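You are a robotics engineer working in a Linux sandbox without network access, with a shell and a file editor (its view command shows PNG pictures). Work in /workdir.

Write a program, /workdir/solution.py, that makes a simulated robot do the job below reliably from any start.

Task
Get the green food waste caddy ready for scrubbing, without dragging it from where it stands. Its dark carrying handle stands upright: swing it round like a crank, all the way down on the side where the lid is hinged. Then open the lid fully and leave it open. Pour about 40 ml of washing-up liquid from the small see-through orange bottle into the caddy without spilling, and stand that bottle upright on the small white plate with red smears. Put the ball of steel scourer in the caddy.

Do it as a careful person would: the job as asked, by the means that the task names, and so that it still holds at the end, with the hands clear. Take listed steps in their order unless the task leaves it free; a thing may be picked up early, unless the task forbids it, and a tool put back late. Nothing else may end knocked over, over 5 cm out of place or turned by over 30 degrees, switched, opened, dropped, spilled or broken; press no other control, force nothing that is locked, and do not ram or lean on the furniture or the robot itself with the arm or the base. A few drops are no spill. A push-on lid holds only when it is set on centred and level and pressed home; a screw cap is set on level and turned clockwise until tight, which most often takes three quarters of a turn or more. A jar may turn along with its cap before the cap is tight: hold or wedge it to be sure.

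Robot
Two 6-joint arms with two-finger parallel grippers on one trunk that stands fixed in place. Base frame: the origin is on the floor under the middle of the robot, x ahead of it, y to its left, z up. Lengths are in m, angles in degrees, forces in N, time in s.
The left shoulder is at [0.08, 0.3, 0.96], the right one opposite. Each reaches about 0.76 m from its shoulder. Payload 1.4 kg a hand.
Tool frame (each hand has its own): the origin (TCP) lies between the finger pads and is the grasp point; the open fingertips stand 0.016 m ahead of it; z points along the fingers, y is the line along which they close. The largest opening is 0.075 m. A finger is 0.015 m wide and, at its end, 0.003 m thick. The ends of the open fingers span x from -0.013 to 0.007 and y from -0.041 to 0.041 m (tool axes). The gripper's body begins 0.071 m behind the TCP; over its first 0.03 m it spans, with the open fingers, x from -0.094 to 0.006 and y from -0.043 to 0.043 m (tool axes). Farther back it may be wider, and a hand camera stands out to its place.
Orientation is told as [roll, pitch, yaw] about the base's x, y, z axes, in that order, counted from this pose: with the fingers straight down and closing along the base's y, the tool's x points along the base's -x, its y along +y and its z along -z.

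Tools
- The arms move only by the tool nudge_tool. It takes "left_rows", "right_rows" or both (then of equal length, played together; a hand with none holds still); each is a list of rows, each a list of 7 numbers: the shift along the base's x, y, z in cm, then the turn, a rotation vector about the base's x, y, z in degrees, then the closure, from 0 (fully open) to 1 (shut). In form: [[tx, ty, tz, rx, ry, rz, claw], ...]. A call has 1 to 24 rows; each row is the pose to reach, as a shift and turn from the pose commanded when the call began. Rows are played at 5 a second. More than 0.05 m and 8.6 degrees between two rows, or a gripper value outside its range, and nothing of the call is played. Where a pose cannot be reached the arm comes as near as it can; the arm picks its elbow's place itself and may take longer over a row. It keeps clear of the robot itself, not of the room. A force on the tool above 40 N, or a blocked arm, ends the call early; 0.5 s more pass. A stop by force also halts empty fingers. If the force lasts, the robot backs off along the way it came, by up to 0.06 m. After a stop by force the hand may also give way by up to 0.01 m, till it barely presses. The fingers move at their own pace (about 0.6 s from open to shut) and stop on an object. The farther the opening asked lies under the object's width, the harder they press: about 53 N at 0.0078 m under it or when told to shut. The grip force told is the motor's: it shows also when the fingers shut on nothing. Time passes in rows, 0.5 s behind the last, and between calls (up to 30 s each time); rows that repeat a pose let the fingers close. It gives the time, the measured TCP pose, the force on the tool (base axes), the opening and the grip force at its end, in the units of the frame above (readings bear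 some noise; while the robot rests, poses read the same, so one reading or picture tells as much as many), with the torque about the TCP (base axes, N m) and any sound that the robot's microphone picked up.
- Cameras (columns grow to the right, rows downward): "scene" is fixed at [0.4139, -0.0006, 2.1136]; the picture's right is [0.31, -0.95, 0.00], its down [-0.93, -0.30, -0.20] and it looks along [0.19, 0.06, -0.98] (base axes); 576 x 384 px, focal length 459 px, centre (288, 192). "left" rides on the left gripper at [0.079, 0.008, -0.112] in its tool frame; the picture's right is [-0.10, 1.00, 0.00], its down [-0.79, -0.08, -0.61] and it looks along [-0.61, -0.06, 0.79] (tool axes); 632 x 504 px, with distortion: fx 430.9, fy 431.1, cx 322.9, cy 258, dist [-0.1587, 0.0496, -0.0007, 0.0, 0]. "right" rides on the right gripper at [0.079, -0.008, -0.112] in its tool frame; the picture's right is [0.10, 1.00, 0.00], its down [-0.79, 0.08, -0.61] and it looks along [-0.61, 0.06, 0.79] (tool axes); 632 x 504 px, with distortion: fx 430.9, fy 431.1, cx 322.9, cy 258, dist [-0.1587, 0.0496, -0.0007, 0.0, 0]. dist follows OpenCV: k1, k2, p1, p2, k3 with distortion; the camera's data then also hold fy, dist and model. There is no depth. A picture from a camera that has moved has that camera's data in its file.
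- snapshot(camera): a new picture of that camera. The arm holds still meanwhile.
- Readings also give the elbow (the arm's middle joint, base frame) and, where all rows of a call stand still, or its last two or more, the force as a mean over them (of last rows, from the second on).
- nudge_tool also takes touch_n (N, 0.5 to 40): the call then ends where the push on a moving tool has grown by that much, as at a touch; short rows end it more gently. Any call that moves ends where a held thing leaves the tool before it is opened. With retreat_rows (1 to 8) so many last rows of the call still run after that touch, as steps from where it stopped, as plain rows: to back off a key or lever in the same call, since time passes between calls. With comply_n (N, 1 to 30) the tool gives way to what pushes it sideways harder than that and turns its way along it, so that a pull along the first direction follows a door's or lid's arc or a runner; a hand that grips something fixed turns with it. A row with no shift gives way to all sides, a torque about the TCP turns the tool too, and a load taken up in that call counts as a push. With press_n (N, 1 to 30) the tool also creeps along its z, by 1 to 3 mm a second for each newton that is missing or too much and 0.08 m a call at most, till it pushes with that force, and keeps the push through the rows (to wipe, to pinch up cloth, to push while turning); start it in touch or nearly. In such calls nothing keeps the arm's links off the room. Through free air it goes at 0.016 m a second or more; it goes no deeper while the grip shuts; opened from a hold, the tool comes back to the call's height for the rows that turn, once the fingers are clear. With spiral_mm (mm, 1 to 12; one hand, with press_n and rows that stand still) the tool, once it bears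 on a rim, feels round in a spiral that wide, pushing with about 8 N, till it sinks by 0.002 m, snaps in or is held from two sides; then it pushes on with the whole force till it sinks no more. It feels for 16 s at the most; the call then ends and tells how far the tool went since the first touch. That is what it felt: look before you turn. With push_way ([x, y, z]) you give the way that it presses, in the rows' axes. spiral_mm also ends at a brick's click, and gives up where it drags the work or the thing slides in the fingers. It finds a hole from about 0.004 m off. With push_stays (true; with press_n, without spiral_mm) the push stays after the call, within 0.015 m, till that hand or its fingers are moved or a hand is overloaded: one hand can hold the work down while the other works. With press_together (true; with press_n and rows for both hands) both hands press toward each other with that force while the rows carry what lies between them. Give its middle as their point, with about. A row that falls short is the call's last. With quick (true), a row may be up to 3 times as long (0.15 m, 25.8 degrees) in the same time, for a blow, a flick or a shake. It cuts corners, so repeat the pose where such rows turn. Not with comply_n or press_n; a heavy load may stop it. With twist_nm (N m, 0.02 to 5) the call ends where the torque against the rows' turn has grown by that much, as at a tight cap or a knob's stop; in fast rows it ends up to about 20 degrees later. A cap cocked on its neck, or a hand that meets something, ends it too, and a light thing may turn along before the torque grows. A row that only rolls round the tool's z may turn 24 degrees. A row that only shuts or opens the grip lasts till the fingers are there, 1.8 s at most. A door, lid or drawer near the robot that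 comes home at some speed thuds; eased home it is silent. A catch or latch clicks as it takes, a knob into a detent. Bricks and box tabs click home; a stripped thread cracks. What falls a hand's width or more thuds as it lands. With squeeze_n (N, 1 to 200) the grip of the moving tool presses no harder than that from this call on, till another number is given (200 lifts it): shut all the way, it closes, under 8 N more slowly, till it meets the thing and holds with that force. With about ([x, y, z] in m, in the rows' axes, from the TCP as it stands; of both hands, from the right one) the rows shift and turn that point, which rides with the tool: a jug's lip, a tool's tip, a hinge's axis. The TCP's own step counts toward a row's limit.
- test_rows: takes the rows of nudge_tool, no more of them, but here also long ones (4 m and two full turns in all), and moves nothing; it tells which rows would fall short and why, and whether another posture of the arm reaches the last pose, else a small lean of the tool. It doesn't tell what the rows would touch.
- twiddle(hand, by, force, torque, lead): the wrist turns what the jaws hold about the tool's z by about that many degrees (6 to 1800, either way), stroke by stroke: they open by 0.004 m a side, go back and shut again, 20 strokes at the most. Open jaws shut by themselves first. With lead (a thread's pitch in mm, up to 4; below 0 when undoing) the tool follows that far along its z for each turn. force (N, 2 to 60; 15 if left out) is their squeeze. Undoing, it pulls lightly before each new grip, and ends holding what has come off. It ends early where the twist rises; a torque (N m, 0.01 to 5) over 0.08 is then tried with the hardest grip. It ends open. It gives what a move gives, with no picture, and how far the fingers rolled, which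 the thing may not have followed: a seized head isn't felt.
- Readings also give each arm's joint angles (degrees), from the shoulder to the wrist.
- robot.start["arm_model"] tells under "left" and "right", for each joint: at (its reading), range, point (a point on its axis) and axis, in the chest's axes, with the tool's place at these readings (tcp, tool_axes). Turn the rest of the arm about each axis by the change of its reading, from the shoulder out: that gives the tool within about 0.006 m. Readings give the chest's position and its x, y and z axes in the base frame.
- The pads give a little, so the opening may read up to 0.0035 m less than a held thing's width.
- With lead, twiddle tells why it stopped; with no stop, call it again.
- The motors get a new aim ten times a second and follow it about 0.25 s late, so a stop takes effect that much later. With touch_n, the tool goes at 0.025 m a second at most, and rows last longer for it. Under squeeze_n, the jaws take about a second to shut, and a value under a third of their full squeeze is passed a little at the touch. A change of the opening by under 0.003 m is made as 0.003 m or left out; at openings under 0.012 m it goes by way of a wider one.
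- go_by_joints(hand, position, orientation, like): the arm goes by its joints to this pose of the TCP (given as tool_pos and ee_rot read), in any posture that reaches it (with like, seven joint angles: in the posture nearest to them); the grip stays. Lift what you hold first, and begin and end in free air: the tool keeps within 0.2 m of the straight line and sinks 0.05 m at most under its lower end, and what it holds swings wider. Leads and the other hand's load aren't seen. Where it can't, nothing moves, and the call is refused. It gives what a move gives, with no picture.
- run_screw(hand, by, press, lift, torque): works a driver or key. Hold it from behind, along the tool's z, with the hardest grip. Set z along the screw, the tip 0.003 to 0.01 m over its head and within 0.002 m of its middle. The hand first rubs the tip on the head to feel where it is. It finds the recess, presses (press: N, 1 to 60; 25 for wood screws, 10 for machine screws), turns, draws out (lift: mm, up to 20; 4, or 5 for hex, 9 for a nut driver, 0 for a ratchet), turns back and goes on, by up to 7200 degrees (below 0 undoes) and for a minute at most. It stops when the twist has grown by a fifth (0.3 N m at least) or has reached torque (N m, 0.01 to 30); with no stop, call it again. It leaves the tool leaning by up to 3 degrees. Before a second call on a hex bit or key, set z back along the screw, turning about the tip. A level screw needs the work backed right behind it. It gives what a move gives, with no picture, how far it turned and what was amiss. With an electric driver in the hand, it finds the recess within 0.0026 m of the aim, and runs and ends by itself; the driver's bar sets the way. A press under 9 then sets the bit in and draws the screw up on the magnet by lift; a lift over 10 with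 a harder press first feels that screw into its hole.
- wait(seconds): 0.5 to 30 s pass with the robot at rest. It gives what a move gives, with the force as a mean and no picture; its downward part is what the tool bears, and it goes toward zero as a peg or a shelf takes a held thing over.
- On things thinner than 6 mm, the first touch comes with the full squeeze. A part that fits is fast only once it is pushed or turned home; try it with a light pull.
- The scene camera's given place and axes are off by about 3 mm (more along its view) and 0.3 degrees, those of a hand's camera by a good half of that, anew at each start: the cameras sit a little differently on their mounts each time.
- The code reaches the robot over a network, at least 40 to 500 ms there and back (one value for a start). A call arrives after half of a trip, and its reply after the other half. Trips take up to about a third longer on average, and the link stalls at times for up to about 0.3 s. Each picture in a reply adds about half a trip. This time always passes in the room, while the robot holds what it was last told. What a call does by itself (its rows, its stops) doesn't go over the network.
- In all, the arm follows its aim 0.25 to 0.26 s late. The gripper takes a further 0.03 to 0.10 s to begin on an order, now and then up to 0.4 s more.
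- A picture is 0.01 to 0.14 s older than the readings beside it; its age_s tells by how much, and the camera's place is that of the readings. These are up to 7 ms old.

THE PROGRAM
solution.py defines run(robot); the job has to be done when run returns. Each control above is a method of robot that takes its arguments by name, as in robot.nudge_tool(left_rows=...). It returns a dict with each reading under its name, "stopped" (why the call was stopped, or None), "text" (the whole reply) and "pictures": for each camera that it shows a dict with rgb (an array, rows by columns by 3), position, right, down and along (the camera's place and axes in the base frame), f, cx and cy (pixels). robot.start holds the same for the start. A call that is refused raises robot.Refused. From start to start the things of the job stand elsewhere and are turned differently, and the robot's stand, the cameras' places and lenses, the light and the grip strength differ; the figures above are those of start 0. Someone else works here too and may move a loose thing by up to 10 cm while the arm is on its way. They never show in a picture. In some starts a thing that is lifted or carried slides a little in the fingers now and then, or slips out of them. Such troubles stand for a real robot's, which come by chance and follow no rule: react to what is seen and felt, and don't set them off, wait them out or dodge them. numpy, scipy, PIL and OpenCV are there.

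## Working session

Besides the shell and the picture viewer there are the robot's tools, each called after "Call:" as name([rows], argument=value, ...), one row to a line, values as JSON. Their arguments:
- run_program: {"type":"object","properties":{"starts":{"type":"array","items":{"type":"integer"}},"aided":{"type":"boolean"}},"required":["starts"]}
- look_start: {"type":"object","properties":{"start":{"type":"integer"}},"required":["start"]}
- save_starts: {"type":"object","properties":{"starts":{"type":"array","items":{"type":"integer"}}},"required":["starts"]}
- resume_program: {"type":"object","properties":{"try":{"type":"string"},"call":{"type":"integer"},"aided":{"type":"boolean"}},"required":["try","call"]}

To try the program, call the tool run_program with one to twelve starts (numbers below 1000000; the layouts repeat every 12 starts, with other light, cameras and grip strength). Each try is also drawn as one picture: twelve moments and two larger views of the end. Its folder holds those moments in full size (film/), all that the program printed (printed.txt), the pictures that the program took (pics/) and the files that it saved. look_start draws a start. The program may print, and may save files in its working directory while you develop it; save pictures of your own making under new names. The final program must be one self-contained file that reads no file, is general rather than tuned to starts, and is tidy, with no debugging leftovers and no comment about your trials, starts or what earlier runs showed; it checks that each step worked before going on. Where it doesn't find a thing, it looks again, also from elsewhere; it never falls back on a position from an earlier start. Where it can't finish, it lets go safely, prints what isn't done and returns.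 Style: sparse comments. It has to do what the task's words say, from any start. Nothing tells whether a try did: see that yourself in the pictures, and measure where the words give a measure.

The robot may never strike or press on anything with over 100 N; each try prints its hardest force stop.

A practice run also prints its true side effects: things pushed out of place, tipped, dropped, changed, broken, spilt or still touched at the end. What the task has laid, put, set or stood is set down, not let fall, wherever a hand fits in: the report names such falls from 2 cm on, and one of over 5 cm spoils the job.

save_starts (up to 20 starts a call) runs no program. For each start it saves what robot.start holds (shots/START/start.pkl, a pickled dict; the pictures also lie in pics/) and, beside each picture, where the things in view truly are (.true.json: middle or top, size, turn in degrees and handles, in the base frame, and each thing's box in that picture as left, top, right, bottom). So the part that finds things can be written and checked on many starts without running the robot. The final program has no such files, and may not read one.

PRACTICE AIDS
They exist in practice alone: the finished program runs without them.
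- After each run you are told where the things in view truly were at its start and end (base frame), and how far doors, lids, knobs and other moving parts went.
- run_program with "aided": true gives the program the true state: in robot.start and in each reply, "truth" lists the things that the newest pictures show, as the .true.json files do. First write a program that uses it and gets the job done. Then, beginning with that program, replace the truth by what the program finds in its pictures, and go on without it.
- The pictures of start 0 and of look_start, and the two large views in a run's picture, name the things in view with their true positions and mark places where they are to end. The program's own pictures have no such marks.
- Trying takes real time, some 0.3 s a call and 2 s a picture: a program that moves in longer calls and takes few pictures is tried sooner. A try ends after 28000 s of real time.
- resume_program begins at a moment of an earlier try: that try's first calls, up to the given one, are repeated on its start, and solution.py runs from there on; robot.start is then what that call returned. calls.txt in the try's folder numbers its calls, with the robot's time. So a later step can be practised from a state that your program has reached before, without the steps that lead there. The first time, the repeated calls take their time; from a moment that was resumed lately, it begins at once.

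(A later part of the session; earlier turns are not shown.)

```bash
cd /workdir && cat src/a_kin.py src/b_vis.py
```

```text
"""Handle down, lid open, 40 ml of washing-up liquid into the caddy, bottle on the plate, scourer in the caddy."""
import cv2
import numpy as np
from scipy.linalg import block_diag
from scipy.spatial import ConvexHull
from scipy.spatial.transform import Rotation as Rot

SIDE = {"left": 1.0, "right": -1.0}
OTHER = {"left": "right", "right": "left"}
UP = np.array([0.0, 0.0, 1.0])
TOP = 0.9
OPEN = 0.075


class Failed(Exception):
    pass


# ---------------------------------------------------------------- kinematics

Q_LO = np.array([-148.0, -88, 16, -88, 8, -118])
Q_HI = np.array([173.0, 118, 175, 88, 172, 118])
UPPER, FORE, FORE_BEND = 0.264, np.hypot(0.245, 0.06), np.arctan2(0.06, 0.245)
LEVEL = np.array([[0.0, 0, 1], [0, 1, 0], [-1, 0, 0]])


def unit(v):
    v = np.asarray(v, float)
    return v / (np.linalg.norm(v, axis=-1, keepdims=True) + 1e-12)


def vec(*parts):
    return np.stack(np.broadcast_arrays(*parts), -1).astype(float)


def apply(R, v):
    return (R @ np.asarray(v, float)[..., None])[..., 0]


def flip(R):
    return np.swapaxes(R, -1, -2)


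def spin(w):
    w = np.array(w, float)
    return Rot.from_rotvec(w.reshape(-1, 3), degrees=True).as_matrix().reshape(w.shape + (3,))


def rotvec(R):
    return Rot.from_matrix(R).as_rotvec(degrees=True)


def heading(yaw):
    return vec(np.cos(np.radians(yaw)), np.sin(np.radians(yaw)), 0)


def angle(a, b):
    return np.degrees(np.arccos(np.clip((unit(a) * unit(b)).sum(-1), -1, 1)))


def aim(angles):
    """Tool axes from (yaw, dip, roll) of the fingers; at roll 0 the camera hangs below them."""
    a = np.array(angles, float)
    return (Rot.from_euler("ZYX", a.reshape(-1, 3), degrees=True).as_matrix() @ LEVEL).reshape(a.shape + (3,))


def angles_of(R):
    return Rot.from_matrix(R @ LEVEL.T).as_euler("ZYX", degrees=True)


def reach(hand, p, R):
    """Degrees left to the nearest joint limit (below 0: out of reach), and the places of elbow, wrist, hand joint and its motor."""
    s, base, z = -SIDE[hand], np.array([0.06, 0.3 * SIDE[hand], 0.96]), R[..., 2]
    joint = p - 0.1663 * z - 0.044 * R[..., 0]
    w = joint - base
    a1 = np.arctan2(w[..., 1], w[..., 0])
    c, n = np.cos(a1), np.sin(a1)
    a5 = np.arcsin(np.clip(n * z[..., 0] - c * z[..., 1], -1, 1))
    phi = np.arctan2(-z[..., 2], c * z[..., 0] + n * z[..., 1])
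    u = np.hypot(w[..., 0], w[..., 1]) - 0.02 - 0.074 * np.cos(phi)
    v = w[..., 2] + 0.074 * np.sin(phi)
    bend = np.arccos(np.clip((u * u + v * v - UPPER ** 2 - FORE ** 2) / (2 * UPPER * FORE), -1, 1))
    a2 = np.arctan2(u, v) - np.arctan2(FORE * np.sin(bend), UPPER + FORE * np.cos(bend))
    a3 = bend + FORE_BEND
    a4 = (phi - a2 - a3 + 1.5 * np.pi) % (2 * np.pi) - np.pi
    k = vec(c * np.sin(phi), n * np.sin(phi), np.cos(phi))
    a6 = np.arctan2((k * R[..., 1]).sum(-1), -(k * R[..., 0]).sum(-1))
    q = np.degrees(vec(s * a1, a2, a3, a4, np.pi / 2 + s * a5, s * a6))
    room = np.minimum(np.minimum(q - Q_LO, Q_HI - q).min(-1), (UPPER + FORE - 0.001 - np.hypot(u, v)) / 0.0015)
    out = 0.02 + UPPER * np.sin(a2)
    elbow = base + vec(c * out, n * out, UPPER * np.cos(a2))
    return room, elbow, base + vec(c * (u + 0.02), n * (u + 0.02), v), joint, joint + 0.05 * k


def levers(hand, p, R):
    """The shift (m) and turn (degrees) of the tool for one degree at each joint, and for a shift of the whole arm."""
    _, elbow, wrist, joint, motor = reach(hand, p, R)
    base = np.array([0.06, 0.3 * SIDE[hand], 0.96])
    out = unit((joint - base) * [1, 1, 0])
    across = np.cross(UP, out)
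    axes = np.array([UP, across, across, across, unit(motor - joint), R[:, 2]])
    points = np.array([base, base + 0.02 * out, elbow, wrist, joint, joint])
    return np.c_[np.c_[np.radians(np.cross(axes, p - points)), axes].T, np.eye(6)[:, :3]]


# ---------------------------------------------------------------- pictures and edges

GREEN, DARK, CLEAR, LIQUID, SURFACE = range(5)
COARSE, FINE, DISTANT = (24, 24, 16, 16, 10, 6, 6, 4, 3, 2, 1.5), (10, 6, 4, 3, 2, 1.5), (4, 3, 2, 1.5, 1, 1)


class View:
    """A white-balanced picture with its camera; `covers` are convex things right before the lens, `solids` farther ones."""

    def __init__(self, pic):
        img = cv2.GaussianBlur(np.asarray(pic["rgb"], np.float32), (0, 0), 0.8)
        px = img[::4, ::4].reshape(-1, 3)
        grey = px[(np.ptp(px, axis=1) < 0.25 * px.max(1)) & (px.max(1) > 40) & (px.max(1) < 245)]
        self.img = img / np.median(grey / grey.mean(1, keepdims=True), axis=0) if len(grey) > 200 else img
        u, _, v = np.linalg.svd(np.array([pic["right"], pic["down"], pic["along"]], float).T)
        self.at, self.R, self.f = np.array(pic["position"], float), u @ v, float(pic["f"])
        self.K = np.array([[self.f, 0, pic["cx"] - 0.5], [0, pic.get("fy", self.f), pic["cy"] - 0.5], [0, 0, 1.0]])
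        self.dist = np.array(pic.get("dist", np.zeros(5)), float)
        self.size = np.array(img.shape[1::-1])
        self.covers, self.solids, self.step = [], [], 2.0

    def flat(self, P):
        c = (P - self.at) @ self.R
        return self.f * c[..., :2] / np.maximum(c[..., 2:], 0.01)

    def pixels(self, P):
        n = self.flat(P) / self.f
        r2 = np.minimum((n * n).sum(-1, keepdims=True), 1.5)
        k1, k2, p1, p2, k3 = self.dist
        m = n * (1 + r2 * (k1 + r2 * (k2 + r2 * k3))) + 2 * n * (n @ [p2, p1])[..., None] + r2 * [p2, p1]
        return m * self.K[[0, 1], [0, 1]] + self.K[:2, 2]

    def shows(self, P):
        px, flat = self.pixels(P), self.flat(P)
        free = (px > 3).all(-1) & (px < self.size - 4).all(-1) & ((P - self.at) @ self.R[:, 2] > 0.03)
        for cover in self.covers:
            free &= outside(flat, self.flat(cover)) > 4
        for solid in self.solids:
            free &= in_front(P, self.at, solid)
        return free

    def sample(self, px, img):
        flat = np.resize(np.asarray(px, np.float32), (px.size // 2048 + 1, 1024, 2))
        values = cv2.remap(img, flat, None, cv2.INTER_LINEAR, borderMode=cv2.BORDER_REPLICATE)
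        return values.reshape((-1,) + img.shape[2:])[:px.size // 2].reshape(px.shape[:-1] + img.shape[2:])


def greenness(col):
    return (col[..., 1] - 0.5 * (col[..., 0] + col[..., 2])) / (col[..., 1] + 15)


def tint(col):
    return np.log((col[..., 0] + 8) / (col[..., 2] + 8))


def hull(points):
    return cv2.convexHull(points.astype(np.float32), returnPoints=False)[:, 0]


def outside(points, shape):
    """How far 2D points lie outside the convex hull of `shape`."""
    h = shape[hull(shape)]
    n = unit((np.roll(h, -1, 0) - h)[:, ::-1] * [1, -1])
    return (points @ n.T - (h * n).sum(1)).max(-1)


def in_front(P, eye, solid):
    """Whether the lines of sight to points miss a convex solid."""
    faces = ConvexHull(solid).equations
    a, b = faces[:, :3] @ eye + faces[:, 3], P @ faces[:, :3].T + faces[:, 3]
    t = a / np.where(np.abs(a - b) > 1e-9, a - b, 1e-9)
    return np.where(a > b, t, 0).max(1) > np.minimum(np.where(a < b, t, 1).min(1), 1)


def outline(view, parts):
    """Points on the visible outlines of convex parts, each as two corners, a fraction between them and a kind of edge."""
    flats = [view.flat(corners) for _, corners in parts]
    found, first = [], 0
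    for (kind, corners), flat in zip(parts, flats):
        h = hull(flat)
        h = np.r_[h, h[0]]
        s = np.r_[0, np.cumsum(np.linalg.norm(np.diff(flat[h], axis=0), axis=1) + 1e-9)]
        at = np.arange(view.step / 2, min(s[-1], 4000), view.step)
        k = np.searchsorted(s, at) - 1
        rows = np.c_[h[k] + first, h[k + 1] + first, (at - s[k]) / np.diff(s)[k], np.full(len(k), kind)]
        P = corners[h[k]] + rows[:, 2:3] * (corners[h[k + 1]] - corners[h[k]])
        keep = view.shows(P)
        if kind == SURFACE:
            keep &= outside(view.flat(P), flats[0]) < -6
        for (other, solid), shadow in zip(parts, flats):
            over = keep & (solid is not corners and kind < LIQUID) & (outside(view.flat(P), shadow) < 0.3)
            if over.any() and (kind, other) == (DARK, GREEN):
                over[over] = ~in_front(P[over], view.at, solid)
            keep &= ~over
        found.append(rows[keep])
        first += len(corners)
    i, j, t, kind = np.vstack(found).T
    return i.astype(int), j.astype(int), t[:, None], kind.astype(int)


def find_edges(view, px, n, kind, sigma):
    """Along each outward normal, the offset of the likeliest edge of its kind, and a weight."""
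    ds = max(0.5, sigma / 6)
    s = np.arange(-24, 25) * ds
    line = px[:, None] + s[:, None] * n[:, None]
    col = np.mean([view.sample(line + k * n[:, None, ::-1] * [1, -1], view.img) for k in (-1.2, 0, 1.2)], 0)
    a, b, s = col[:, 3:-7], col[:, 7:-3], s[5:-5]
    inner, outer = (col[:, :-10] + col[:, 1:-9]) / 2, (col[:, 10:] + col[:, 9:-1]) / 2
    gi, go, lighter = greenness(inner), greenness(outer), (b - a).sum(-1) / (b.sum(-1) + 30)
    if sigma > 4:
        rise = np.clip((np.clip(greenness(b), 0, 0.16) - np.clip(greenness(a), 0, 0.16)) / 0.1, -1, 1)
        green = np.maximum(-rise, 0) * (go < 0.1)
        dark = np.maximum(np.clip(lighter / 0.3, 0, 1) ** 2, rise)
        clear = (np.clip(tint(a), -0.1, 0.2) - np.clip(tint(b), -0.1, 0.2)) / 0.14
        fall = np.clip(tint(a), 0, 1) - np.clip(tint(b), 0, 1)
    else:
        step = np.linalg.norm(col[:, 6:-4] - col[:, 4:-6], axis=-1) / (col[:, 5:-5].sum(-1) / 3 + 40)
        green = step * np.clip((gi - go) / 0.03, 0, 1) * np.clip(gi / 0.04, 0, 1) * np.clip((0.16 - go) / 0.06, 0, 1) / 0.12
        dark = step * np.where(go - gi > 0.06, 1 / 0.12, (outer.sum(-1) > inner.sum(-1)) / 0.2)
        clear = step * np.clip((np.maximum.accumulate(tint(inner), 1) - tint(outer)) / 0.06, 0, 1) / 0.06
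        fall = 2.5 * (np.exp(-tint(b)) - np.exp(-tint(a)))
    dark *= (np.abs(gi) < 0.12) * (inner.mean(-1) < 130)
    clear *= np.clip((0.17 - tint(outer)) / 0.06, 0, 1) * (tint(inner) < 0.6) * (lighter > 0)
    liquid = fall / 0.5 * (tint(inner) > 0.3)
    surface = np.minimum(lighter / 0.07, 1.2) * (tint(outer) > 0.6) * (lighter < 0.25)
    strength = np.maximum(np.choose(kind[:, None], [green, dark, clear, liquid, surface]), 0)
    k = (strength * np.exp(-0.5 * (s / (1.5 * sigma)) ** 2))[:, 1:-1].argmax(1) + 1
    peak = strength * (np.abs(s - s[k][:, None]) <= 2.1 * ds)
    peak = np.maximum(peak - 0.5 * peak.max(1, keepdims=True), 0)
    return (peak * s).sum(1) / (peak.sum(1) + 1e-9), np.minimum(strength[np.arange(len(k)), k], 1) ** 2


class Fit:
    """A shape laid onto the edges in a picture.

    The unknowns are its shift, its turn (degrees) about `pivot` and the shape's `own` numbers; `spread` is how well
    they were known, as deviations or as a covariance.
    """

    def __init__(self, view, shape, pose, spread, sigmas, own=(), pivot=0.0, points=outline):
        self.start, self.pivot, self.shape = pose, pivot, shape
        x = x0 = np.r_[np.zeros(6), own]
        self.doubt = np.diag(np.square(spread) + 1e-14) if np.ndim(spread) == 1 else spread
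        prior, free = np.linalg.inv(self.doubt), np.diag(self.doubt) > 1e-12
        self.support, self.evidence, self.hits, self.kind = 0.0, 0.0, np.zeros(0), np.zeros(0)
        for sigma in sigmas:
            i, j, t, kind = points(view, self.parts(x))
            if len(i) < 12:
                break

            def seen(x, ahead=0.0):
                corners = np.vstack([c for _, c in self.parts(x)])
                return view.pixels(corners[i] + (t + ahead) * (corners[j] - corners[i]))

            px = seen(x)
            n = unit((seen(x, 0.01) - px)[:, ::-1] * [1, -1])
            off, weight = find_edges(view, px, n, kind, sigma)
            J = np.stack([((seen(x + 1e-4 * d) - px) * n).sum(1) / 1e-4 if f else 0 * off for d, f in zip(np.eye(len(x)), free)], 1)
            d = 0 * x
            for width in (1.5, 1.5, 0.5, 0.5, 0.5, 0.5):
                w = weight / (1 + ((off - J @ d) / (sigma * width)) ** 2) ** 2 / (1.5 * sigma) ** 2
                self.doubt = np.linalg.inv(J.T @ (J * w[:, None]) + prior)
                d = self.doubt @ (J.T @ (w * off) - prior @ (x - x0))
            x = x + d
            self.hits, self.kind, self.px = weight * np.exp(-0.5 * ((off - J @ d) / sigma) ** 2), kind, px + n * (J @ d)[:, None]
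            self.support, self.evidence = self.hits.mean(), (self.hits - 0.35).sum()
        self.x, self.own, self.surprise = x, x[6:], np.sqrt((x - x0) @ prior @ (x - x0))
        self.p, self.R = self.pose(x)

    def pose(self, x):
        turn = spin(x[3:6])
        return self.pivot + x[:3] + turn @ (self.start[0] - self.pivot), turn @ self.start[1]

    def parts(self, x):
        p, R = self.pose(x)
        return [(kind, p + corners @ R.T) for kind, corners in self.shape(*x[6:])]


def best(fits):
    return max(fits, key=lambda fit: fit.evidence)


# ---------------------------------------------------------------- shapes

HINGE = np.array([0.0, 0.071, 0.159])
PIVOT = np.array([0.0, 0.0, 0.13])
HANDLE_DOWN, LID_OPEN = 94.0, 108.0
LENS = np.array([0.079, 0.008, -0.112])
BORE, SHOULDER, THROAT, LIP = 0.0323, 0.088, 0.119, 0.139
ROUND = heading(np.arange(0, 360, 9.0))
HEIGHTS = np.arange(0.0015, LIP, 0.00025)
RADII = BORE - (BORE - 0.01) * np.clip((HEIGHTS - SHOULDER) / (THROAT - SHOULDER), 0, 1) ** 1.84


def swing(deg):
    """The turn of the handle or the lid toward the hinge side, in the caddy's axes."""
    return spin(vec(-np.asarray(deg, float), 0, 0))


def ring(a, b, r, z):
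    q = [a - r, b - r, z] + r * heading(np.linspace(0, 90, 9))
    return np.vstack([q, q * [-1, 1, 1], q * [-1, -1, 1], q * [1, -1, 1]])


def box(lo, hi):
    return np.stack(np.meshgrid(*zip(lo, hi)), -1).reshape(-1, 3)


BODY = [np.vstack([ring(0.0632, 0.0503, 0.0343, 0), ring(0.0652, 0.0523, 0.0363, 0.003), ring(0.0762, 0.0635, 0.0368, 0.148)]),
        np.vstack([ring(0.0819, 0.0695, 0.0402, z) for z in (0.148, 0.158)])]
LID = [np.vstack([ring(0.0833 - e, 0.0704 - e, 0.0401 - e, z) for e, z in ((0.0017, 0.1595), (0, 0.162), (0, 0.1648), (0.001, 0.1688), (0.0034, 0.1708))]),
       np.vstack([box([-0.0341, -0.077, 0.162], [0.0341, -0.06, 0.165]), box([-0.0321, -0.075, 0.16], [0.0321, -0.06, 0.167])])]
BENDS = [(0.0939, -0.004, 0), (0.0939, 0.0881, 0), (0.0894, 0.0991, 45), (0.0784, 0.1036, 90)]
SECTIONS = [[[x - 0.0046 * k * np.cos(np.radians(a)), 0.0068 * y, z - 0.0046 * k * np.sin(np.radians(a))]
             for k, y in ((0, 0.5), (0, -0.5), (1, 0.5), (1, -0.5), (0.5, 1), (0.5, -1))]
            for x, z, a in BENDS + [(-x, z, 180 - a) for x, z, a in BENDS[::-1]]]
FINGER_EDGE = np.array([(-43.8, 1.33, -30), (-14.6, -0.13, 5), (-5.15, 0.08, 15.9), (6.5, 0.08, 15.9), (6.5, 1.8, 15.9),
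                        (6.5, 7.05, -12.65), (6.5, 15.1, -32)]) / 1000
FINGER = np.array([[7, 0, 16], [-5, 0, 16], [7, 3, 16], [-5, 3, 16], [7, 0, -60], [7, 30, -55], [7, 30, -70], [-70, 0, -55], [-70, 30, -60]]) / 1000


def caddy_shape(handle, lid):
    to_handle, to_lid = swing(handle), swing(lid)
    return ([(GREEN, part) for part in BODY + [HINGE + (part - HINGE) @ to_lid.T for part in LID]]
            + [(DARK, PIVOT + np.vstack(pair) @ to_handle.T) for pair in zip(SECTIONS, SECTIONS[1:])])


def upward(a, b):
    """The true vertical in the bottle's axes, from its slopes (degrees) along their x and y."""
    return unit([np.tan(np.radians(a)), np.tan(np.radians(b)), 1])


def rings(profile):
    return np.vstack([ROUND * r + z * UP for r, z in profile])


SHELL = [rings([(0.0337, 0.006), (0.0336, 0.088), (0.0322, 0.095), (0.0289, 0.102), (0.0238, 0.109), (0.0168, 0.116), (0.012, 0.12)]),
         rings([(0.0132, 0.119), (0.0123, 0.135), (0.0112, LIP)])]


def bottle_shape(level, a=0.0, b=0.0, shaken=False):
    """The liquid under a surface that cuts the axis at `level`, that surface, and the clear shell."""
    up, radii = upward(a, b), RADII - 0.003 * shaken
    z = np.array([np.interp(level, np.maximum.accumulate(HEIGHTS + radii * slope), HEIGHTS) for slope in ROUND @ up / up[2]])
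    walls = [ROUND * np.interp(h, HEIGHTS, radii)[:, None] + vec(0, 0, h) for h in (z, np.minimum(z, 0.102), np.minimum(z, SHOULDER), np.minimum(z, 0.005))]
    foot = rings([(radii[0] - 0.0015, 0.0015 + 0.0015 * shaken)])
    return [(LIQUID, np.vstack(walls + [foot])), (SURFACE, walls[0])] + [(CLEAR, part) for part in SHELL]


def bottle_seen(view, foot, axes=np.eye(3)):
    """The bottle's shape for a picture: shaken liquid looks red instead of orange, and narrower."""
    P = foot + rings([(0.012, 0.025), (0.012, 0.05)]) @ axes.T
    r, g, _ = np.median(view.sample(view.pixels(P), view.img), 0)
    return lambda *own: bottle_shape(*own, shaken=r > 2.4 * g)


def volume(level, up):
    """Millilitres under that surface."""
    c = np.clip((level - HEIGHTS) * up[2] / (np.hypot(up[0], up[1]) + 1e-6) / RADII, -1, 1)
    return float((RADII ** 2 * (np.pi - np.arccos(c) + c * np.sqrt(1 - c * c))).sum() * 250)


BRIM = np.array([(volume(LIP - 0.01 * np.tan(np.radians(t)), upward(t, 0)), t) for t in np.arange(89.5, 30, -0.5)]).T


def brim_tilt(ml):
    """The tilt at which so much liquid stands at the lip."""
    return np.interp(ml, *BRIM)


def outflow(ml, tilt, seconds):
    """Millilitres that run out over the lip, as over a weir."""
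    left = ml
    for _ in range(60):
        left = left - seconds / 60 * 0.035 * np.maximum(tilt - brim_tilt(left), 0) ** 2.3
    return ml - left


def hand_view(pic, hand, gap, mount, true_pose):
    """The picture of a hand's camera, with the pose that the tool read when it was taken and the one it is thought to have had."""
    view, s = View(pic), SIDE[hand]
    u, _, v = np.linalg.svd(np.array([[-0.0995 * s, 0.995, 0.0], [-0.7866, -0.0787 * s, -0.6125], [-0.6094, -0.0609 * s, 0.7905]]).T)
    R = view.R @ (u @ v).T
    view.read = view.at - R @ (LENS * [1, s, 1]), R
    p, R = view.tool = true_pose(*view.read)
    view.at, view.R, view.step = p + R @ (LENS * [1, s, 1] + mount), R @ u @ v, 5.0
    finger = FINGER + [0, gap / 2, 0]
    view.covers = [p + part @ R.T for part in (finger, finger * [1, -1, 1], box([-0.094, -0.07, -0.09], [0.007, 0.07, -0.058]))]
    return view


def mount_of(view, gap):
    """How far a hand's camera sits off its place, from where it shows the fingers."""
    edge = FINGER_EDGE + [0, gap / 2, 0]
    i, t = np.array([(k, (m + 0.7) / (n + 0.4)) for k, n in enumerate((24, 8, 8, 0, 24, 12)) for m in range(n)]).T
    i = i.astype(int)
    points = np.r_[i, i + 8], np.r_[i + 1, i + 7], np.r_[t, 1 - t][:, None], np.full(2 * len(i), DARK)
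    fit = Fit(view, lambda: [(DARK, edge), (DARK, edge * [1, -1, 1])], view.tool, [0.002] * 3 + [0.17] * 3, (16,) + FINE,
              pivot=view.at, points=lambda *_: points)
    return -fit.x[:3] @ view.tool[1] * (fit.support > 0.3)


# ---------------------------------------------------------------- finding things

def spot(view, z, score, near=None, within=0.12):
    """The place on a level of the work area that scores best, and its score."""
    lo, hi = ([0.3, -0.55], [0.95, 0.55]) if near is None else (near[:2] - within, near[:2] + within)
    for step in (0.006, 0.002):
        P = vec(*np.meshgrid(np.arange(lo[0], hi[0], step), np.arange(lo[1], hi[1], step)), z).reshape(-1, 3)
        P = P[view.shows(P)]
        if not len(P):
            return None, 0.0
        scores = score(P[:, None])
        at = P[np.argmax(scores)]
        lo, hi = at[:2] - 0.024, at[:2] + 0.025
    return np.average(P, 0, np.maximum(scores - scores.max() + 0.12, 0)), scores.max()


def blob(view, feature, z, inner, outer, *where):
    """The best place for a round patch that is all `feature`, with little of it round about."""
    def score(P):
        ahead = unit(P - view.at)
        side = unit(np.cross(view.R[:, 1], ahead))
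        circle = ROUND[::2, :1] * side + ROUND[::2, 1:2] * np.cross(ahead, side)
        middle, edge, around = (view.sample(view.pixels(P + r * circle), feature.astype(np.float32)) for r in (inner / 2, inner, outer))
        return (middle.mean(1) + edge.mean(1)) / 2 - 0.5 * edge.std(1) - around.mean(1)

    return spot(view, z, score, *where)


def find_bottle(view, *where):
    r, g, b = np.moveaxis(view.img, 2, 0)
    orange, red = np.log((np.minimum(r, g) + 8) / (b + 8)), 1.6 * (np.log((r + 8) / (np.maximum(g, b) + 8)) - 0.45)
    at, score = blob(view, np.clip(np.maximum(orange, red), 0, 0.9), TOP + 0.04, 0.026, 0.06, *where)
    if score > 0.28:
        fit = Fit(view, bottle_seen(view, at - 0.04 * UP), (at - 0.04 * UP, np.eye(3)), [0.01, 0.01, 0, 0, 0, 0, 0.015], DISTANT, own=[0.075])
        return fit.p


def find_scourer(view, *where):
    grey = np.log(view.img.mean(2) + 20).astype(np.float32)
    speckle = np.sqrt(np.maximum(cv2.cornerMinEigenVal(grey, 5), 0))
    speckle = cv2.GaussianBlur(np.clip(speckle / 0.13, 0, 1), (0, 0), 0.002 * view.f / (view.at[2] - TOP))
    at, score = blob(view, speckle, TOP + 0.012, 0.017, 0.046, *where)
    if score > (0.42 if view.covers else 0.56):
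        return at - 0.012 * UP


def find_plate(view, *where):
    r, g, b = np.moveaxis(view.img, 2, 0)
    light, smear = np.log(b + 20).astype(np.float32), np.clip((r - np.maximum(g, b)) / (r + 20) / 0.1, 0, 1).astype(np.float32)

    def score(P):
        rim, beyond = (view.sample(view.pixels(P + radius * ROUND), light) for radius in (0.093, 0.106))
        inside = view.sample(view.pixels(P + np.linspace(0.015, 0.07, len(ROUND))[::-1, None] * ROUND[np.arange(len(ROUND)) * 11 % len(ROUND)]), smear)
        return (np.clip((rim - beyond) / 0.2, -0.3, 1) * (rim > np.median(light))).mean(1) * np.minimum(0.3 + 7 * inside.mean(1), 1)

    at, score = spot(view, TOP + 0.02, score, *where)
    if score > 0.35:
        return at - 0.02 * UP


def find_canister(view, *where):
    r, g, b = np.moveaxis(view.img, 2, 0)
    brown = np.clip(np.log((r + 8) / (g + 8)) / 0.4, 0, 1) * (g < 1.55 * b + 4) * (r < 2.2 * g)
    at, score = blob(view, brown, TOP + 0.224, 0.022, 0.045, *where)
    if score > 0.5:
        return at - 0.224 * UP


def green_mask(view, least=0.1):
    r, g, b = np.moveaxis(view.img, 2, 0)
    return ((g - np.maximum(r, b) > least * (g + 20)) & (b - r < 0.3 * g)).astype(np.uint8)


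def find_caddy(view, handle, lid):
    """The best fits of the caddy, one for each way that its hinge may face."""
    green = green_mask(view)
    at, score = blob(view, green, TOP + 0.14, 0.05, 0.13)
    if score < 0.3:
        return None
    parts = caddy_shape(handle, lid)
    near = np.linalg.norm(np.argwhere(green)[:, ::-1] - view.pixels(at), axis=1) < 0.2 * view.f / np.linalg.norm(at - view.at)
    middle = np.argwhere(green)[near].mean(0)[::-1]

    def laid(yaw):
        p, R = at - 0.14 * UP, spin(yaw * UP)
        for _ in range(2):
            mask = np.zeros_like(green)
            for kind, corners in parts:
                px = view.pixels(p + corners @ R.T)
                cv2.fillConvexPoly(mask, np.round(8 * px[hull(px)]).astype(np.int32), int(kind == GREEN), shift=3)
            gain = 2 * int(green[mask > 0].sum()) - int(mask.sum())
            J = (view.pixels(p + 0.1 * UP + 0.01 * np.eye(3)[:2]) - view.pixels(p + 0.1 * UP)).T / 0.01
            p = p + np.r_[np.linalg.solve(J, middle - np.argwhere(mask).mean(0)[::-1]), 0]
        return gain, p, R

    def fit(p, R):
        return Fit(view, lambda: parts, (p, R), [0.01, 0.01, 0, 0, 0, 10], (4,) + DISTANT, pivot=p)

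    first = best(fit(p, R) for _, p, R in sorted(map(laid, range(0, 360, 10)), key=lambda guess: -guess[0])[:4])
    return sorted((fit(first.p, first.R @ spin(turn * UP)) for turn in (0, 180)), key=lambda f: -f.evidence)
```

```bash
cd /workdir && cat src/c_world.py src/d_ways.py
```

```text
# ---------------------------------------------------------------- clearance and search

TIERS = {"bottle": [(0.034, 0.103), (0.026, 0.114), (0.013, 0.139)], "plate": [(0.1, 0.02)],
         "scourer": [(0.03, 0.025)], "canister": [(0.04, 0.23)]}
FIN = np.array([[x, t, z] for z, back, thick in ((0.016, -0.005, 0.002), (0.006, -0.014, 0.004), (-0.005, -0.023, 0.006),
                                                 (-0.017, -0.033, 0.009), (-0.031, -0.045, 0.015), (-0.044, -0.068, 0.022),
                                                 (-0.057, -0.092, 0.029))
                for x, t in ((0.0065, 0.0), (0.0065, thick), (back, 0.0), (back / 2, thick))]
               + [[x, 0.031, -0.07] for x in (0.0065, -0.027, -0.06, -0.094)])
PALM = np.array([[x, y, -0.079, 0.021] for x in (-0.074, -0.044, -0.014) for y in (-0.036, 0, 0.036)]
                + [[-0.044, 0, -0.12, 0.036], [0.012, 0, -0.125, 0.012], [0.048, 0, -0.123, 0.012]])
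BOTTLE_BALLS = np.array([[0, 0, z, 0.034] for z in (0.034, 0.062, 0.09)] + [[0, 0, 0.128, 0.015]]
                        + [[*(0.03 * heading(a)[:2]), 0.004, 0.004] for a in range(0, 360, 45)])


def hand_balls(hand, gap):
    """Balls (x, y, z, radius) in the tool frame that stand for the hand."""
    fin = np.c_[FIN + [0, gap / 2, 0], np.zeros(len(FIN))]
    return np.vstack([fin, fin * [1, -1, 1, 1], PALM, [0.083, 0.008 * SIDE[hand], -0.117, 0.017]])


def arm_balls(hand, p, R, balls):
    room, elbow, wrist, joint, motor = reach(hand, p, R)
    links = [motor, joint, (joint + wrist) / 2] + [wrist + t * (elbow - wrist) for t in (0, 0.2, 0.4, 0.6, 0.8, 1)]
    points = np.concatenate([p[..., None, :] + balls[:, :3] @ flip(R), np.stack(links, -2)], -2)
    return room, points.astype(np.float32), np.r_[balls[:, 3], np.full(len(links), 0.042)].astype(np.float32)


def slab(a, b):
    return np.minimum(np.maximum(a, b), 0) + np.sqrt(np.maximum(a, 0) ** 2 + np.maximum(b, 0) ** 2)


def rounded(x, y, a, b, r):
    return slab(np.abs(x) - (a - r), np.abs(y) - (b - r)) - r


class World:
    """What stands on the counter. The caddy's y axis points to its hinge."""

    def __init__(self):
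        self.origin, self.axes = None, None
        self.handle, self.lid = 0.0, 0.0
        self.things = {}
        self.back, self.clutter = 1.0, None
        self.arms = {hand: np.zeros((0, 4)) for hand in SIDE}

    def place(self, local):
        return self.origin + np.asarray(local, float) @ self.axes.T

    def distances(self, P, handle=None, lid=None):
        """Signed distances of points from each thing; handle and lid may give an angle for each step of a path."""
        x, y, z = np.moveaxis(P, -1, 0)
        d = {"counter": z - TOP, "room": np.minimum(0.7 - np.abs(y), slab(np.float32(self.back) - x, z - 1.15))}
        for name, at in self.things.items():
            r = np.sqrt((x - float(at[0])) ** 2 + (y - float(at[1])) ** 2)
            d[name] = np.min([slab(r - radius, z - float(at[2] + height)) for radius, height in TIERS[name]], 0)
        if self.origin is None:
            return d
        x, y, z = np.moveaxis((P - self.origin.astype(np.float32)) @ self.axes.astype(np.float32), -1, 0)

        def turned(about, deg):
            a = np.radians(deg, dtype=np.float32)[..., None]
            v, w = y - float(about[1]), z - float(about[2])
            return v * np.cos(a) - w * np.sin(a), v * np.sin(a) + w * np.cos(a)

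        side = rounded(x, y, 0.0762, 0.0635, 0.037)
        wall = side + 0.075 * np.maximum(0.148 - z, 0)
        d["body"] = np.minimum(slab(np.abs(wall + 0.0015) - 0.0015, z - 0.158), slab(np.abs(side - 0.0015) - 0.0045, np.abs(z - 0.153) - 0.005))
        v, w = turned(HINGE, self.lid if lid is None else lid)
        d["lid"] = np.minimum(slab(rounded(x, v + 0.07, 0.0833, 0.0704, 0.04), np.abs(w - 0.006) - 0.006),
                              slab(rounded(x, v + 0.14, 0.034, 0.008, 0.002), np.abs(w - 0.004) - 0.004))
        v, w = turned(PIVOT, self.handle if handle is None else handle)
        d["handle"] = slab(np.maximum(np.abs(rounded(x, w, 0.0916, 0.1013, 0.013)) - 0.0023, -w - 0.008), np.abs(v) - 0.0068)
        return d

    def lack(self, hand, p, R, balls, near=(), want=0.028, **angles):
        """How far each pose falls short of the room it should have: 0 is ample, 1 the least that will do.

        `near` gives, for the things that are worked on, the room that the fingertips need from them.
        """
        room, P, radius = arm_balls(hand, p, R, balls)
        lack = (10 - room) / 8
        lack = np.where(lack > 1, 1 + np.log(np.maximum(lack, 1)), lack)
        rows = room.min(-1) > min(0, np.quantile(room.min(-1), 0.8)) - 1e-6
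        P, behind = P[rows], np.r_[np.maximum(-0.004 - balls[:, 2], 0), np.ones(len(radius) - len(balls))]
        d = self.distances(P, **angles)
        for i, ball in enumerate(self.arms[OTHER[hand]].astype(np.float32)):
            d[i] = np.sqrt(((P - ball[:3]) ** 2).sum(-1)) - ball[3]
        worst = lack[rows]
        for name in d:
            need = np.minimum(near[name] + 0.2 * behind, 0.02) if name in near else np.full(len(radius), want)
            scale = (1 / (0.6 * np.maximum(need, 0) + 0.003)).astype(np.float32)
            worst = np.maximum(worst, (((need + radius).astype(np.float32) - d[name]) * scale).max(-1))
        lack[~rows] += 3
        lack[rows] = worst
        return np.maximum(lack, 0)


def search(cost, lo, hi, start=None, size=300, rounds=8):
    """Random search that narrows in on the least cost within the bounds."""
    rng = np.random.default_rng(search.calls)
    search.calls += 1
    lo, hi = np.array(lo, float), np.array(hi, float)
    x = rng.uniform(lo, hi, (4 * size, len(lo)))
    if start is not None:
        x[0] = start
    best, scores = x[:0], np.zeros(0)
    for k in range(rounds + 1):
        best, scores = np.vstack([best, x]), np.r_[scores, cost(x)]
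        keep = np.argsort(scores)[:max(4, 24 - 3 * k)]
        best, scores = best[keep], scores[keep]
        step = rng.normal(size=(size, len(lo))) * (hi - lo) * 0.12 * 0.75 ** k * (rng.random((size, len(lo))) < 0.6)
        x = np.clip(best[rng.integers(len(best), size=size)] + step, lo, hi)
    return best[0], scores[0]


search.calls = 0


class Plan:
    """The best of a family of paths; `way` maps parameters to poses, a further lack and a dislike."""

    def __init__(self, world, hand, way, lo, hi, balls, start=None, **room):
        def judge(x):
            p, R, more, dislike = way(x)
            lack = np.maximum(world.lack(hand, p, R, balls, **room), more)
            return lack.max(1), 0.3 * lack.mean(1) + dislike

        def cost(x):
            lack, dislike = judge(x)
            return lack + 2 * np.maximum(lack - 0.7, 0) + dislike

        self.hand = hand
        self.x, self.cost = search(cost, lo, hi, start)
        self.lack = judge(self.x[None])[0][0]
        self.p, self.R = (a[0] for a in way(self.x[None])[:2])

    def poses(self):
        return list(zip(self.p, self.R))


def cheapest(plans):
    return min(plans, key=lambda plan: plan.cost)


def usable(plan, purpose):
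    if plan.lack > 1.2:
        raise Failed("there is no room to " + purpose)
    return plan


# ---------------------------------------------------------------- families of paths

AIM_LO, AIM_HI = [-85, -10, -115], [85, 80, 115]
FORK = 0.05
HOOK_STEPS = [(0.2, -4), (0.17, -3), (0.143, -2.8), (0.1428, 7), (0.134, 8), (0.134, 20), (0.134, 32), (0.122, 37),
              (0.122, 52), (0.122, 67), (0.122, 82), (0.122, 99), (0.135, 85), (0.17, 72)]
PINCH_STEPS = [(0.05, 0), (0.015, 0), (0, 0), (0, 12), (0, 25), (0, 40), (0, 55), (0, 70), (0, 85), (0, 101), (0.02, 101), (0.05, 101)]


def blend(x, t):
    """Tool axes along a path, from two or more sets of angles that lie evenly over t = 0 to 1."""
    keys = x.reshape(len(x), -1, 3)
    n = keys.shape[1]
    weights = np.maximum(0, 1 - np.abs(np.clip(t, 0, 1)[:, None] * (n - 1) - np.arange(n)))
    return aim(weights @ keys), np.abs(np.diff(keys, axis=1)).sum((1, 2)) / 1000


def fork_plan(world, hand, end):
    """Half-open fingers go astride the handle and take it round."""
    turns = np.interp(np.arange(11), [2, 8], [world.handle, end])
    back = np.r_[0.075, 0.04, np.zeros(7), 0.03, 0.065]
    T = world.axes @ swing(turns)
    stations = [-1, -0.75, -0.62, 0.62, 0.75, 1]

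    def way(x):
        def spot(s):
            return vec(np.interp(s, stations, [-0.0916, -0.0916, -0.08, 0.08, 0.0916, 0.0916]), 0,
                       np.interp(s, stations, [0.06, 0.09, 0.1013, 0.1013, 0.09, 0.06]))[:, None]

        R, wander = blend(x[:, 1:], (np.arange(11) - 2) / 6)
        along = apply(T, spot(x[:, 0] + 0.05) - spot(x[:, 0] - 0.05))
        p = world.place(PIVOT) + apply(T, spot(x[:, 0])) - R[..., 2] * (back - 0.005)[:, None]
        skew = 90 - np.abs(90 - angle(R[..., 1], T[..., 1]))
        slant = np.abs(90 - angle(R[..., 2], along))
        return p, R, np.maximum((skew - 15) / 22, (slant - 30) / 22), wander

    plan = Plan(world, hand, way, [-1] + 2 * AIM_LO, [1] + 2 * AIM_HI, hand_balls(hand, FORK),
                near={"handle": 0.006, "body": 0.01, "lid": 0.01}, handle=turns)
    plan.turns = turns
    return plan


def hook_plan(world, hand):
    """The lower fingertip of the open hand goes under the lid's tab, lifts, slips farther in and swings the lid over."""
    radius, lift = np.array(HOOK_STEPS).T
    lid = np.maximum.accumulate(np.maximum(lift, 0))
    spots = HINGE + apply(swing(lift), vec(0, -radius, 0))
    inward = world.axes[:, 1]

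    def way(x):
        R, wander = blend(x[:, 1:], (lid - 8) / 91)
        lower = -np.sign(R[:, 0, 2, 1])
        tip = vec(np.where(R[:, 0, :, 0] @ inward > 0, 0.0065, -0.005), lower * OPEN / 2, 0.016)
        p = world.place(spots + vec(x[:, :1], 0, 0)) - apply(R, tip[:, None])
        p[:, [0, -1]] -= 0.02 * R[..., 2][:, [0, -1]]
        face = (-lower[:, None] * R[:, 0, :, 1]) @ world.axes
        slope, cant = np.degrees(np.arctan2(face[:, 1], face[:, 2])), np.degrees(np.arcsin(np.abs(face[:, 0])))
        return p, R, np.maximum((np.abs(slope - 20) - 2) / 7, (cant - 6) / 14)[:, None], wander + 3 * np.abs(x[:, 0])

    plan = cheapest(Plan(world, hand, way, [-0.024, -85, -10, lo] + 2 * [-85, -10, min(lo, -30)], [0.024, 85, 40, hi] + 2 * [85, 80, max(hi, 30)],
                         hand_balls(hand, OPEN), near={"lid": -0.003, "body": 0.0, "handle": 0.012}, lid=lid)
                    for lo, hi in ((-115, -55), (55, 115)))
    plan.tip = (world.place(spots[2] + [plan.x[0], 0, 0]) - plan.p[2]) @ plan.R[2]
    plan.lid = lid
    return plan


def pinch_plan(world, hand, side):
    """Shut fingers bear on one short side of the lid and go round with it; the other hand does so on the other side."""
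    away, lid = np.array(PINCH_STEPS).T
    inward = -side * world.axes[:, 0]

    def way(x):
        R, wander = blend(x[:, 1:], lid / lid[-1])
        toward = inward @ R
        spots = world.place(HINGE + apply(swing(lid), vec(side * (0.0833 + away), -x[:, :1], 0.005)))
        p = spots - apply(R, [0.0007, 0, 0.016]) - np.multiply.outer(np.abs(toward) @ [0.0057, 0.002, 0], inward)
        p[:, [0, -1]] -= 0.015 * R[..., 2][:, [0, -1]]
        lean = -np.degrees(np.arcsin(toward[:, 0, 0]))
        upright = np.maximum((np.abs(lean - 8) - 4) / 10, (angle(R[:, 0, :, 0], -UP) - 20) / 20)
        return p, R, np.maximum((angle(R[..., 2], inward) - 45) / 30, upright[:, None]), 3 * wander + 10 * np.abs(x[:, 0] - 0.085)

    plan = Plan(world, hand, way, [0.04] + 2 * [-85, -10, -40], [0.095] + 2 * [85, 60, 40], hand_balls(hand, 0),
                near={"lid": -0.002, "body": -0.001, "handle": 0.008}, lid=lid)
    plan.inward, plan.lid = inward, lid
    return plan


def push_plan(world, hand):
    """Shut fingertips push a lid over that stands part open."""
    radius, lift = np.array([(0.19, world.lid - 25), (0.125, world.lid - 18), (0.125, world.lid), (0.125, world.lid / 2 + 50),
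                             (0.125, 100), (0.135, 85), (0.18, 72)]).T
    spots = world.place(HINGE + apply(swing(lift), vec(0, -radius, 0)))

    def way(x):
        R, wander = blend(x[:, 1:], np.linspace(-0.5, 1.5, len(lift)))
        return spots + x[:, :1, None] * world.axes[:, 0] - 0.016 * R[..., 2], R, 0, wander + 3 * np.abs(x[:, 0])

    return Plan(world, hand, way, [-0.05] + 2 * AIM_LO, [0.05] + 2 * AIM_HI, hand_balls(hand, 0),
                near={"lid": -0.004}, lid=np.maximum.accumulate(np.maximum(lift, world.lid)))


class Hold:
    """Where the bottle's foot and axes are in the tool frame."""

    def __init__(self, foot, axes):
        self.foot, self.axes = foot, axes
        self.by_neck = -foot @ axes[:, 2] > 0.11

    def tool(self, foot, axes):
        R = axes @ flip(self.axes)
        return foot - apply(R, self.foot), R

    def balls(self, hand):
        return np.vstack([hand_balls(hand, 0.067), np.c_[self.foot + BOTTLE_BALLS[:, :3] @ self.axes.T, BOTTLE_BALLS[:, 3]]])


USUAL_HOLD = Hold(-0.066 * UP @ aim([0, 20, 0]), aim([0, 20, 0]).T)


def grip_plan(world, hand, by_neck=False):
    """The open hand comes at the bottle from the side, takes it by its body or its neck and lifts it."""
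    at = world.things["bottle"]

    def way(x):
        yaw, dip, height, depth, rise = x.T[..., None]
        back, up = np.array([0.1, 0.06, 0.025, 0, 0]), np.array([1, 0.3, 0.05, 0, 0]) * rise + [0, 0, 0, 0, 0.035]
        p = at + vec(0, 0, height + up) - heading(yaw) * (back + depth)[..., None]
        R = aim(vec(yaw + 0 * back, dip, 0))
        return p, R, 0, (np.abs(dip - 20) / 100 + np.abs(height - 0.066) * 10 + np.abs(depth) * 20 + np.abs(yaw) / 400 + rise)[:, 0]

    lo, hi = ([-85, -10, 0.126, -0.004, 0], [85, 25, 0.13, 0.006, 0.06]) if by_neck else ([-85, 10, 0.056, -0.004, 0], [85, 24, 0.084, 0.006, 0.06])
    plan = Plan(world, hand, way, lo, hi, hand_balls(hand, OPEN), near={"bottle": -0.002, "plate": -0.012, "counter": -0.012}, want=0.024)
    R = plan.R[3]
    plan.hold = Hold((at - plan.p[3]) @ R, R.T @ spin(plan.x[0] * UP))
    return plan


def pour_poses(world, hold, x, tilts, last):
    """The bottle tilts with its lip over the opening; the lip comes lower as the tilt nears `last`."""
    yaw, twist, dx, dy, height, slope = x.T[..., None]
    axes = spin(vec(0, 0, yaw - twist)) @ spin(vec(0, tilts, 0)) @ spin(vec(0, 0, twist))
    lip = world.place(vec(dx, dy, 0.158 + height + slope * np.maximum(last - tilts, 0))) - 0.008 * heading(yaw - twist)
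    return hold.tool(lip - 0.139 * axes[..., 2], axes)


def pour_plan(world, hand, hold, first, last):
    def way(x):
        p, R = pour_poses(world, hold, x, np.linspace(first, last + 5, 6), last)
        stream = hold.foot + 0.149 * hold.axes[:, 2] - np.multiply.outer([0, 0.03, 0.065], R[:, -1, 2])
        wets = (0.0175 - (stream @ [-0.477, 0, 0.879] + 0.0054).min(0)) / 0.011
        misses = (rounded(x[:, 2], x[:, 3], 0.073, 0.06, 0.034) + 0.048 + 0.1 * (x[:, 4] - 0.09)) / 0.024
        return p, R, np.maximum(wets, misses)[:, None], 4 * x[:, 4] + 8 * np.hypot(x[:, 2], x[:, 3]) + np.abs(np.abs(x[:, 1]) - 90) / 200

    return cheapest(Plan(world, hand, way, [-110, lo, -0.045, -0.035, 0.03, 0], [110, hi, 0.045, 0.035, 0.16, 0.003], hold.balls(hand), want=0.024)
                    for lo, hi in ((-160, -20), (20, 160)))


def right_plan(world, hand, hold, p, R):
    """From a tilted pose the bottle comes upright nearby."""
    foot, t = p + R @ hold.foot, np.linspace(0, 1, 6)[:, None]

    def way(x):
        q, S = hold.tool(foot + x[:, :3], spin(vec(0, 0, x[:, 3] + angles_of(R)[0])))
        return p + t * (q - p)[:, None], spin(t * rotvec(S @ R.T)[:, None]) @ R, 0, 3 * np.linalg.norm(q - p, axis=1) + np.abs(x[:, 3]) / 200

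    return Plan(world, hand, way, [-0.15, -0.15, -0.1, -40], [0.15, 0.15, 0.1, 40], hold.balls(hand), want=0.03)


def stand_plan(world, hand, hold, at):
    """The upright bottle comes down on a spot, and the open hand backs off it."""
    def way(x):
        yaw, rise = x.T[..., None]
        back, up = np.array([0, 0, 0.025, 0.055, 0.1]), np.array([0, 0, 0.05, 0.3, 1]) * rise + [0.05, 0, 0, 0, 0]
        p, R = hold.tool(at + vec(0, 0, up) - heading(yaw) * back[:, None], spin(vec(0, 0, yaw + 0 * back)))
        return p, R, 0, np.abs(x[:, 0]) / 400 + x[:, 1]

    return Plan(world, hand, way, [-85, 0], [85, 0.08], hand_balls(hand, OPEN), near={"plate": -0.012, "counter": -0.012}, want=0.024)


def free_spot(world, holds, near):
    """A place on the counter, among the things on it, that each (hand, hold) can get at."""
    known = np.array([world.origin, near] + [at for name, at in world.things.items() if name != "canister"])
    spots = vec(*np.meshgrid(*(np.linspace(lo, hi, 18) for lo, hi in zip(known.min(0)[:2], known.max(0)[:2]))), TOP).reshape(-1, 3)
    spots = spots[np.min([d for name, d in world.distances(spots + 0.01 * UP).items() if name != "counter"], 0) > 0.046]
    yaw, back = np.arange(-80.0, 81, 8)[:, None], np.array([0, 0.05, 0.1])
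    worst = np.zeros(len(spots))
    for hand, hold in holds:
        p, R = hold.tool(spots[:, None, None] - heading(yaw) * back[:, None] + np.outer(back ** 2, 3 * UP), spin(vec(0, 0, yaw + 0 * back)))
        R = np.broadcast_to(R, p.shape + (3,))
        lack = world.lack(hand, p.reshape(-1, 3, 3), R.reshape(-1, 3, 3, 3), hand_balls(hand, OPEN), {"plate": -0.012, "counter": -0.012})
        worst = np.maximum(worst, lack.max(1).reshape(len(spots), -1).min(1))
    if not (worst < 1).any():
        raise Failed("there is no free spot for the bottle")
    return spots[np.argmin(worst + np.linalg.norm(spots - near, axis=1))]


def pick_plan(world, hand, at):
    """The open hand comes down on the scourer along its fingers."""
    def way(x):
        R = aim(vec(x[:, :1] + np.zeros(4), x[:, 1:2], 0))
        p = at + 0.008 * UP - (R[..., 2] + x[:, 2, None, None] * -UP) * np.array([0.075, 0.035, 0, 0])[:, None] + vec(0, 0, [0, 0, 0, 0.03])
        return p, R, 0, np.abs(x[:, 1] - 60) / 100 + np.abs(x[:, 2]) / 5

    return Plan(world, hand, way, [-85, 35, -0.5], [85, 80, 0.5], hand_balls(hand, OPEN), near={"counter": -0.004, "scourer": -0.004}, want=0.024)


def scourer_balls(hand, gap):
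    return np.vstack([hand_balls(hand, gap), [0.002, 0, 0.008, 0.031]])


def drop_plan(world, hand):
    """The scourer is taken as deep into the caddy as the hand can go."""
    def way(x):
        R = aim(x[:, None, :3] + np.zeros((3, 1)))
        p = world.place(x[:, None, 3:6]) + np.array([1, 0.5, 0])[:, None] * (0.045 * UP - x[:, 6, None, None] * R[..., 2])
        return p - 0.008 * R[..., 2], R, 0, 10 * (x[:, 5] - 0.12) + 10 * np.hypot(x[:, 3], x[:, 4]) + np.abs(x[:, 2]) / 300

    return Plan(world, hand, way, [-85, 0, -100, -0.025, -0.015, 0.12, 0], [85, 80, 100, 0.025, 0.015, 0.23, 0.06],
                scourer_balls(hand, OPEN), near={"body": 0.016}, want=0.024)


def view_plan(world, hand, target, distance):
    """A pose whose camera has the target in free sight, under the fingertips."""
    def way(x):
        R = aim(vec(x[:, :1], x[:, 1:2], 0))
        ray = aim(vec(x[:, :1], x[:, 1:2] - 37.7 + 16, 0))[..., 2]
        return target - x[:, 2, None, None] * ray - apply(R, LENS), R, 0, (np.abs(x[:, 0] + 40 * SIDE[hand]) + np.abs(x[:, 1] - 58)) / 100 + 3 * x[:, 2]

    return Plan(world, hand, way, [-85, 30, distance], [85, 75, distance + 0.15], hand_balls(hand, OPEN), want=0.05)


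def escape_plan(world, hand, p, R, balls, liked=0.0):
    """A short straight move out of a tight place."""
    def way(x):
        return p + x[:, None] * np.linspace(0.25, 1, 4)[:, None], np.broadcast_to(R, (len(x), 4, 3, 3)), 0, 6 * np.linalg.norm(x - liked, axis=1)

    return Plan(world, hand, way, [-0.07, -0.07, -0.02], [0.07, 0.07, 0.07], balls)


def route(world, hand, start, goal, balls, hold=None):
    """Poses from start to goal, round whatever is in the way; a held bottle tilts no more than at either end."""
    ends = np.array([np.r_[p, angles_of(R)] for p, R in (start, goal)])
    t = np.linspace(0, 1, 25)
    bumps = np.maximum(0, 1 - np.abs(3 * t[:, None] - [1, 2]))

    def poses(x):
        s = ends[0] + t[:, None] * (ends[1] - ends[0]) + bumps @ x.reshape(-1, 2, 6)
        return s[..., :3], aim(s[..., 3:])

    def judge(x):
        p, R = poses(x)
        lack = world.lack(hand, p, R, balls, want=0.036)
        for k, at_end in zip((0, -1), tight):
            lack = lack - at_end * np.maximum(0, 1 - np.linalg.norm(p - p[:, k, None], axis=-1) / 0.08) / 2
        if hold:
            tilt = angle(R @ hold.axes[:, 2], UP)
            lack = np.maximum(lack, (tilt - max(25, tilt[0, 0], tilt[0, -1])) / 6)
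        steps = np.linalg.norm(np.diff(p, axis=1), axis=-1)
        detour = np.abs(x.reshape(-1, 2, 6)[..., 3:]).sum((1, 2))
        lack = np.maximum(lack, 0)
        return lack[:, 1:-1].max(1), 0.3 * lack.mean(1) + steps.sum(1) + detour / 1000

    def cost(x):
        lack, length = judge(x)
        return lack + 2 * np.maximum(lack - 0.7, 0) + length

    x = np.zeros(12)
    tight = world.lack(hand, *poses(x[None]), balls, want=0.036)[0, [0, -1]]
    for scale in (0.4, 1, 1):
        if judge(x[None])[0][0] < (0.3 if scale < 1 else 0.7):
            break
        span = scale * np.array(2 * [0.2, 0.2, 0.2, 50, 35, 50])
        x = search(cost, -span, span, x, size=120)[0]
    if judge(x[None])[0][0] > 1:
        raise Failed("no free way for the %s hand" % hand)
    return list(zip(*(a[0, 1:] for a in poses(x[None]))))
```

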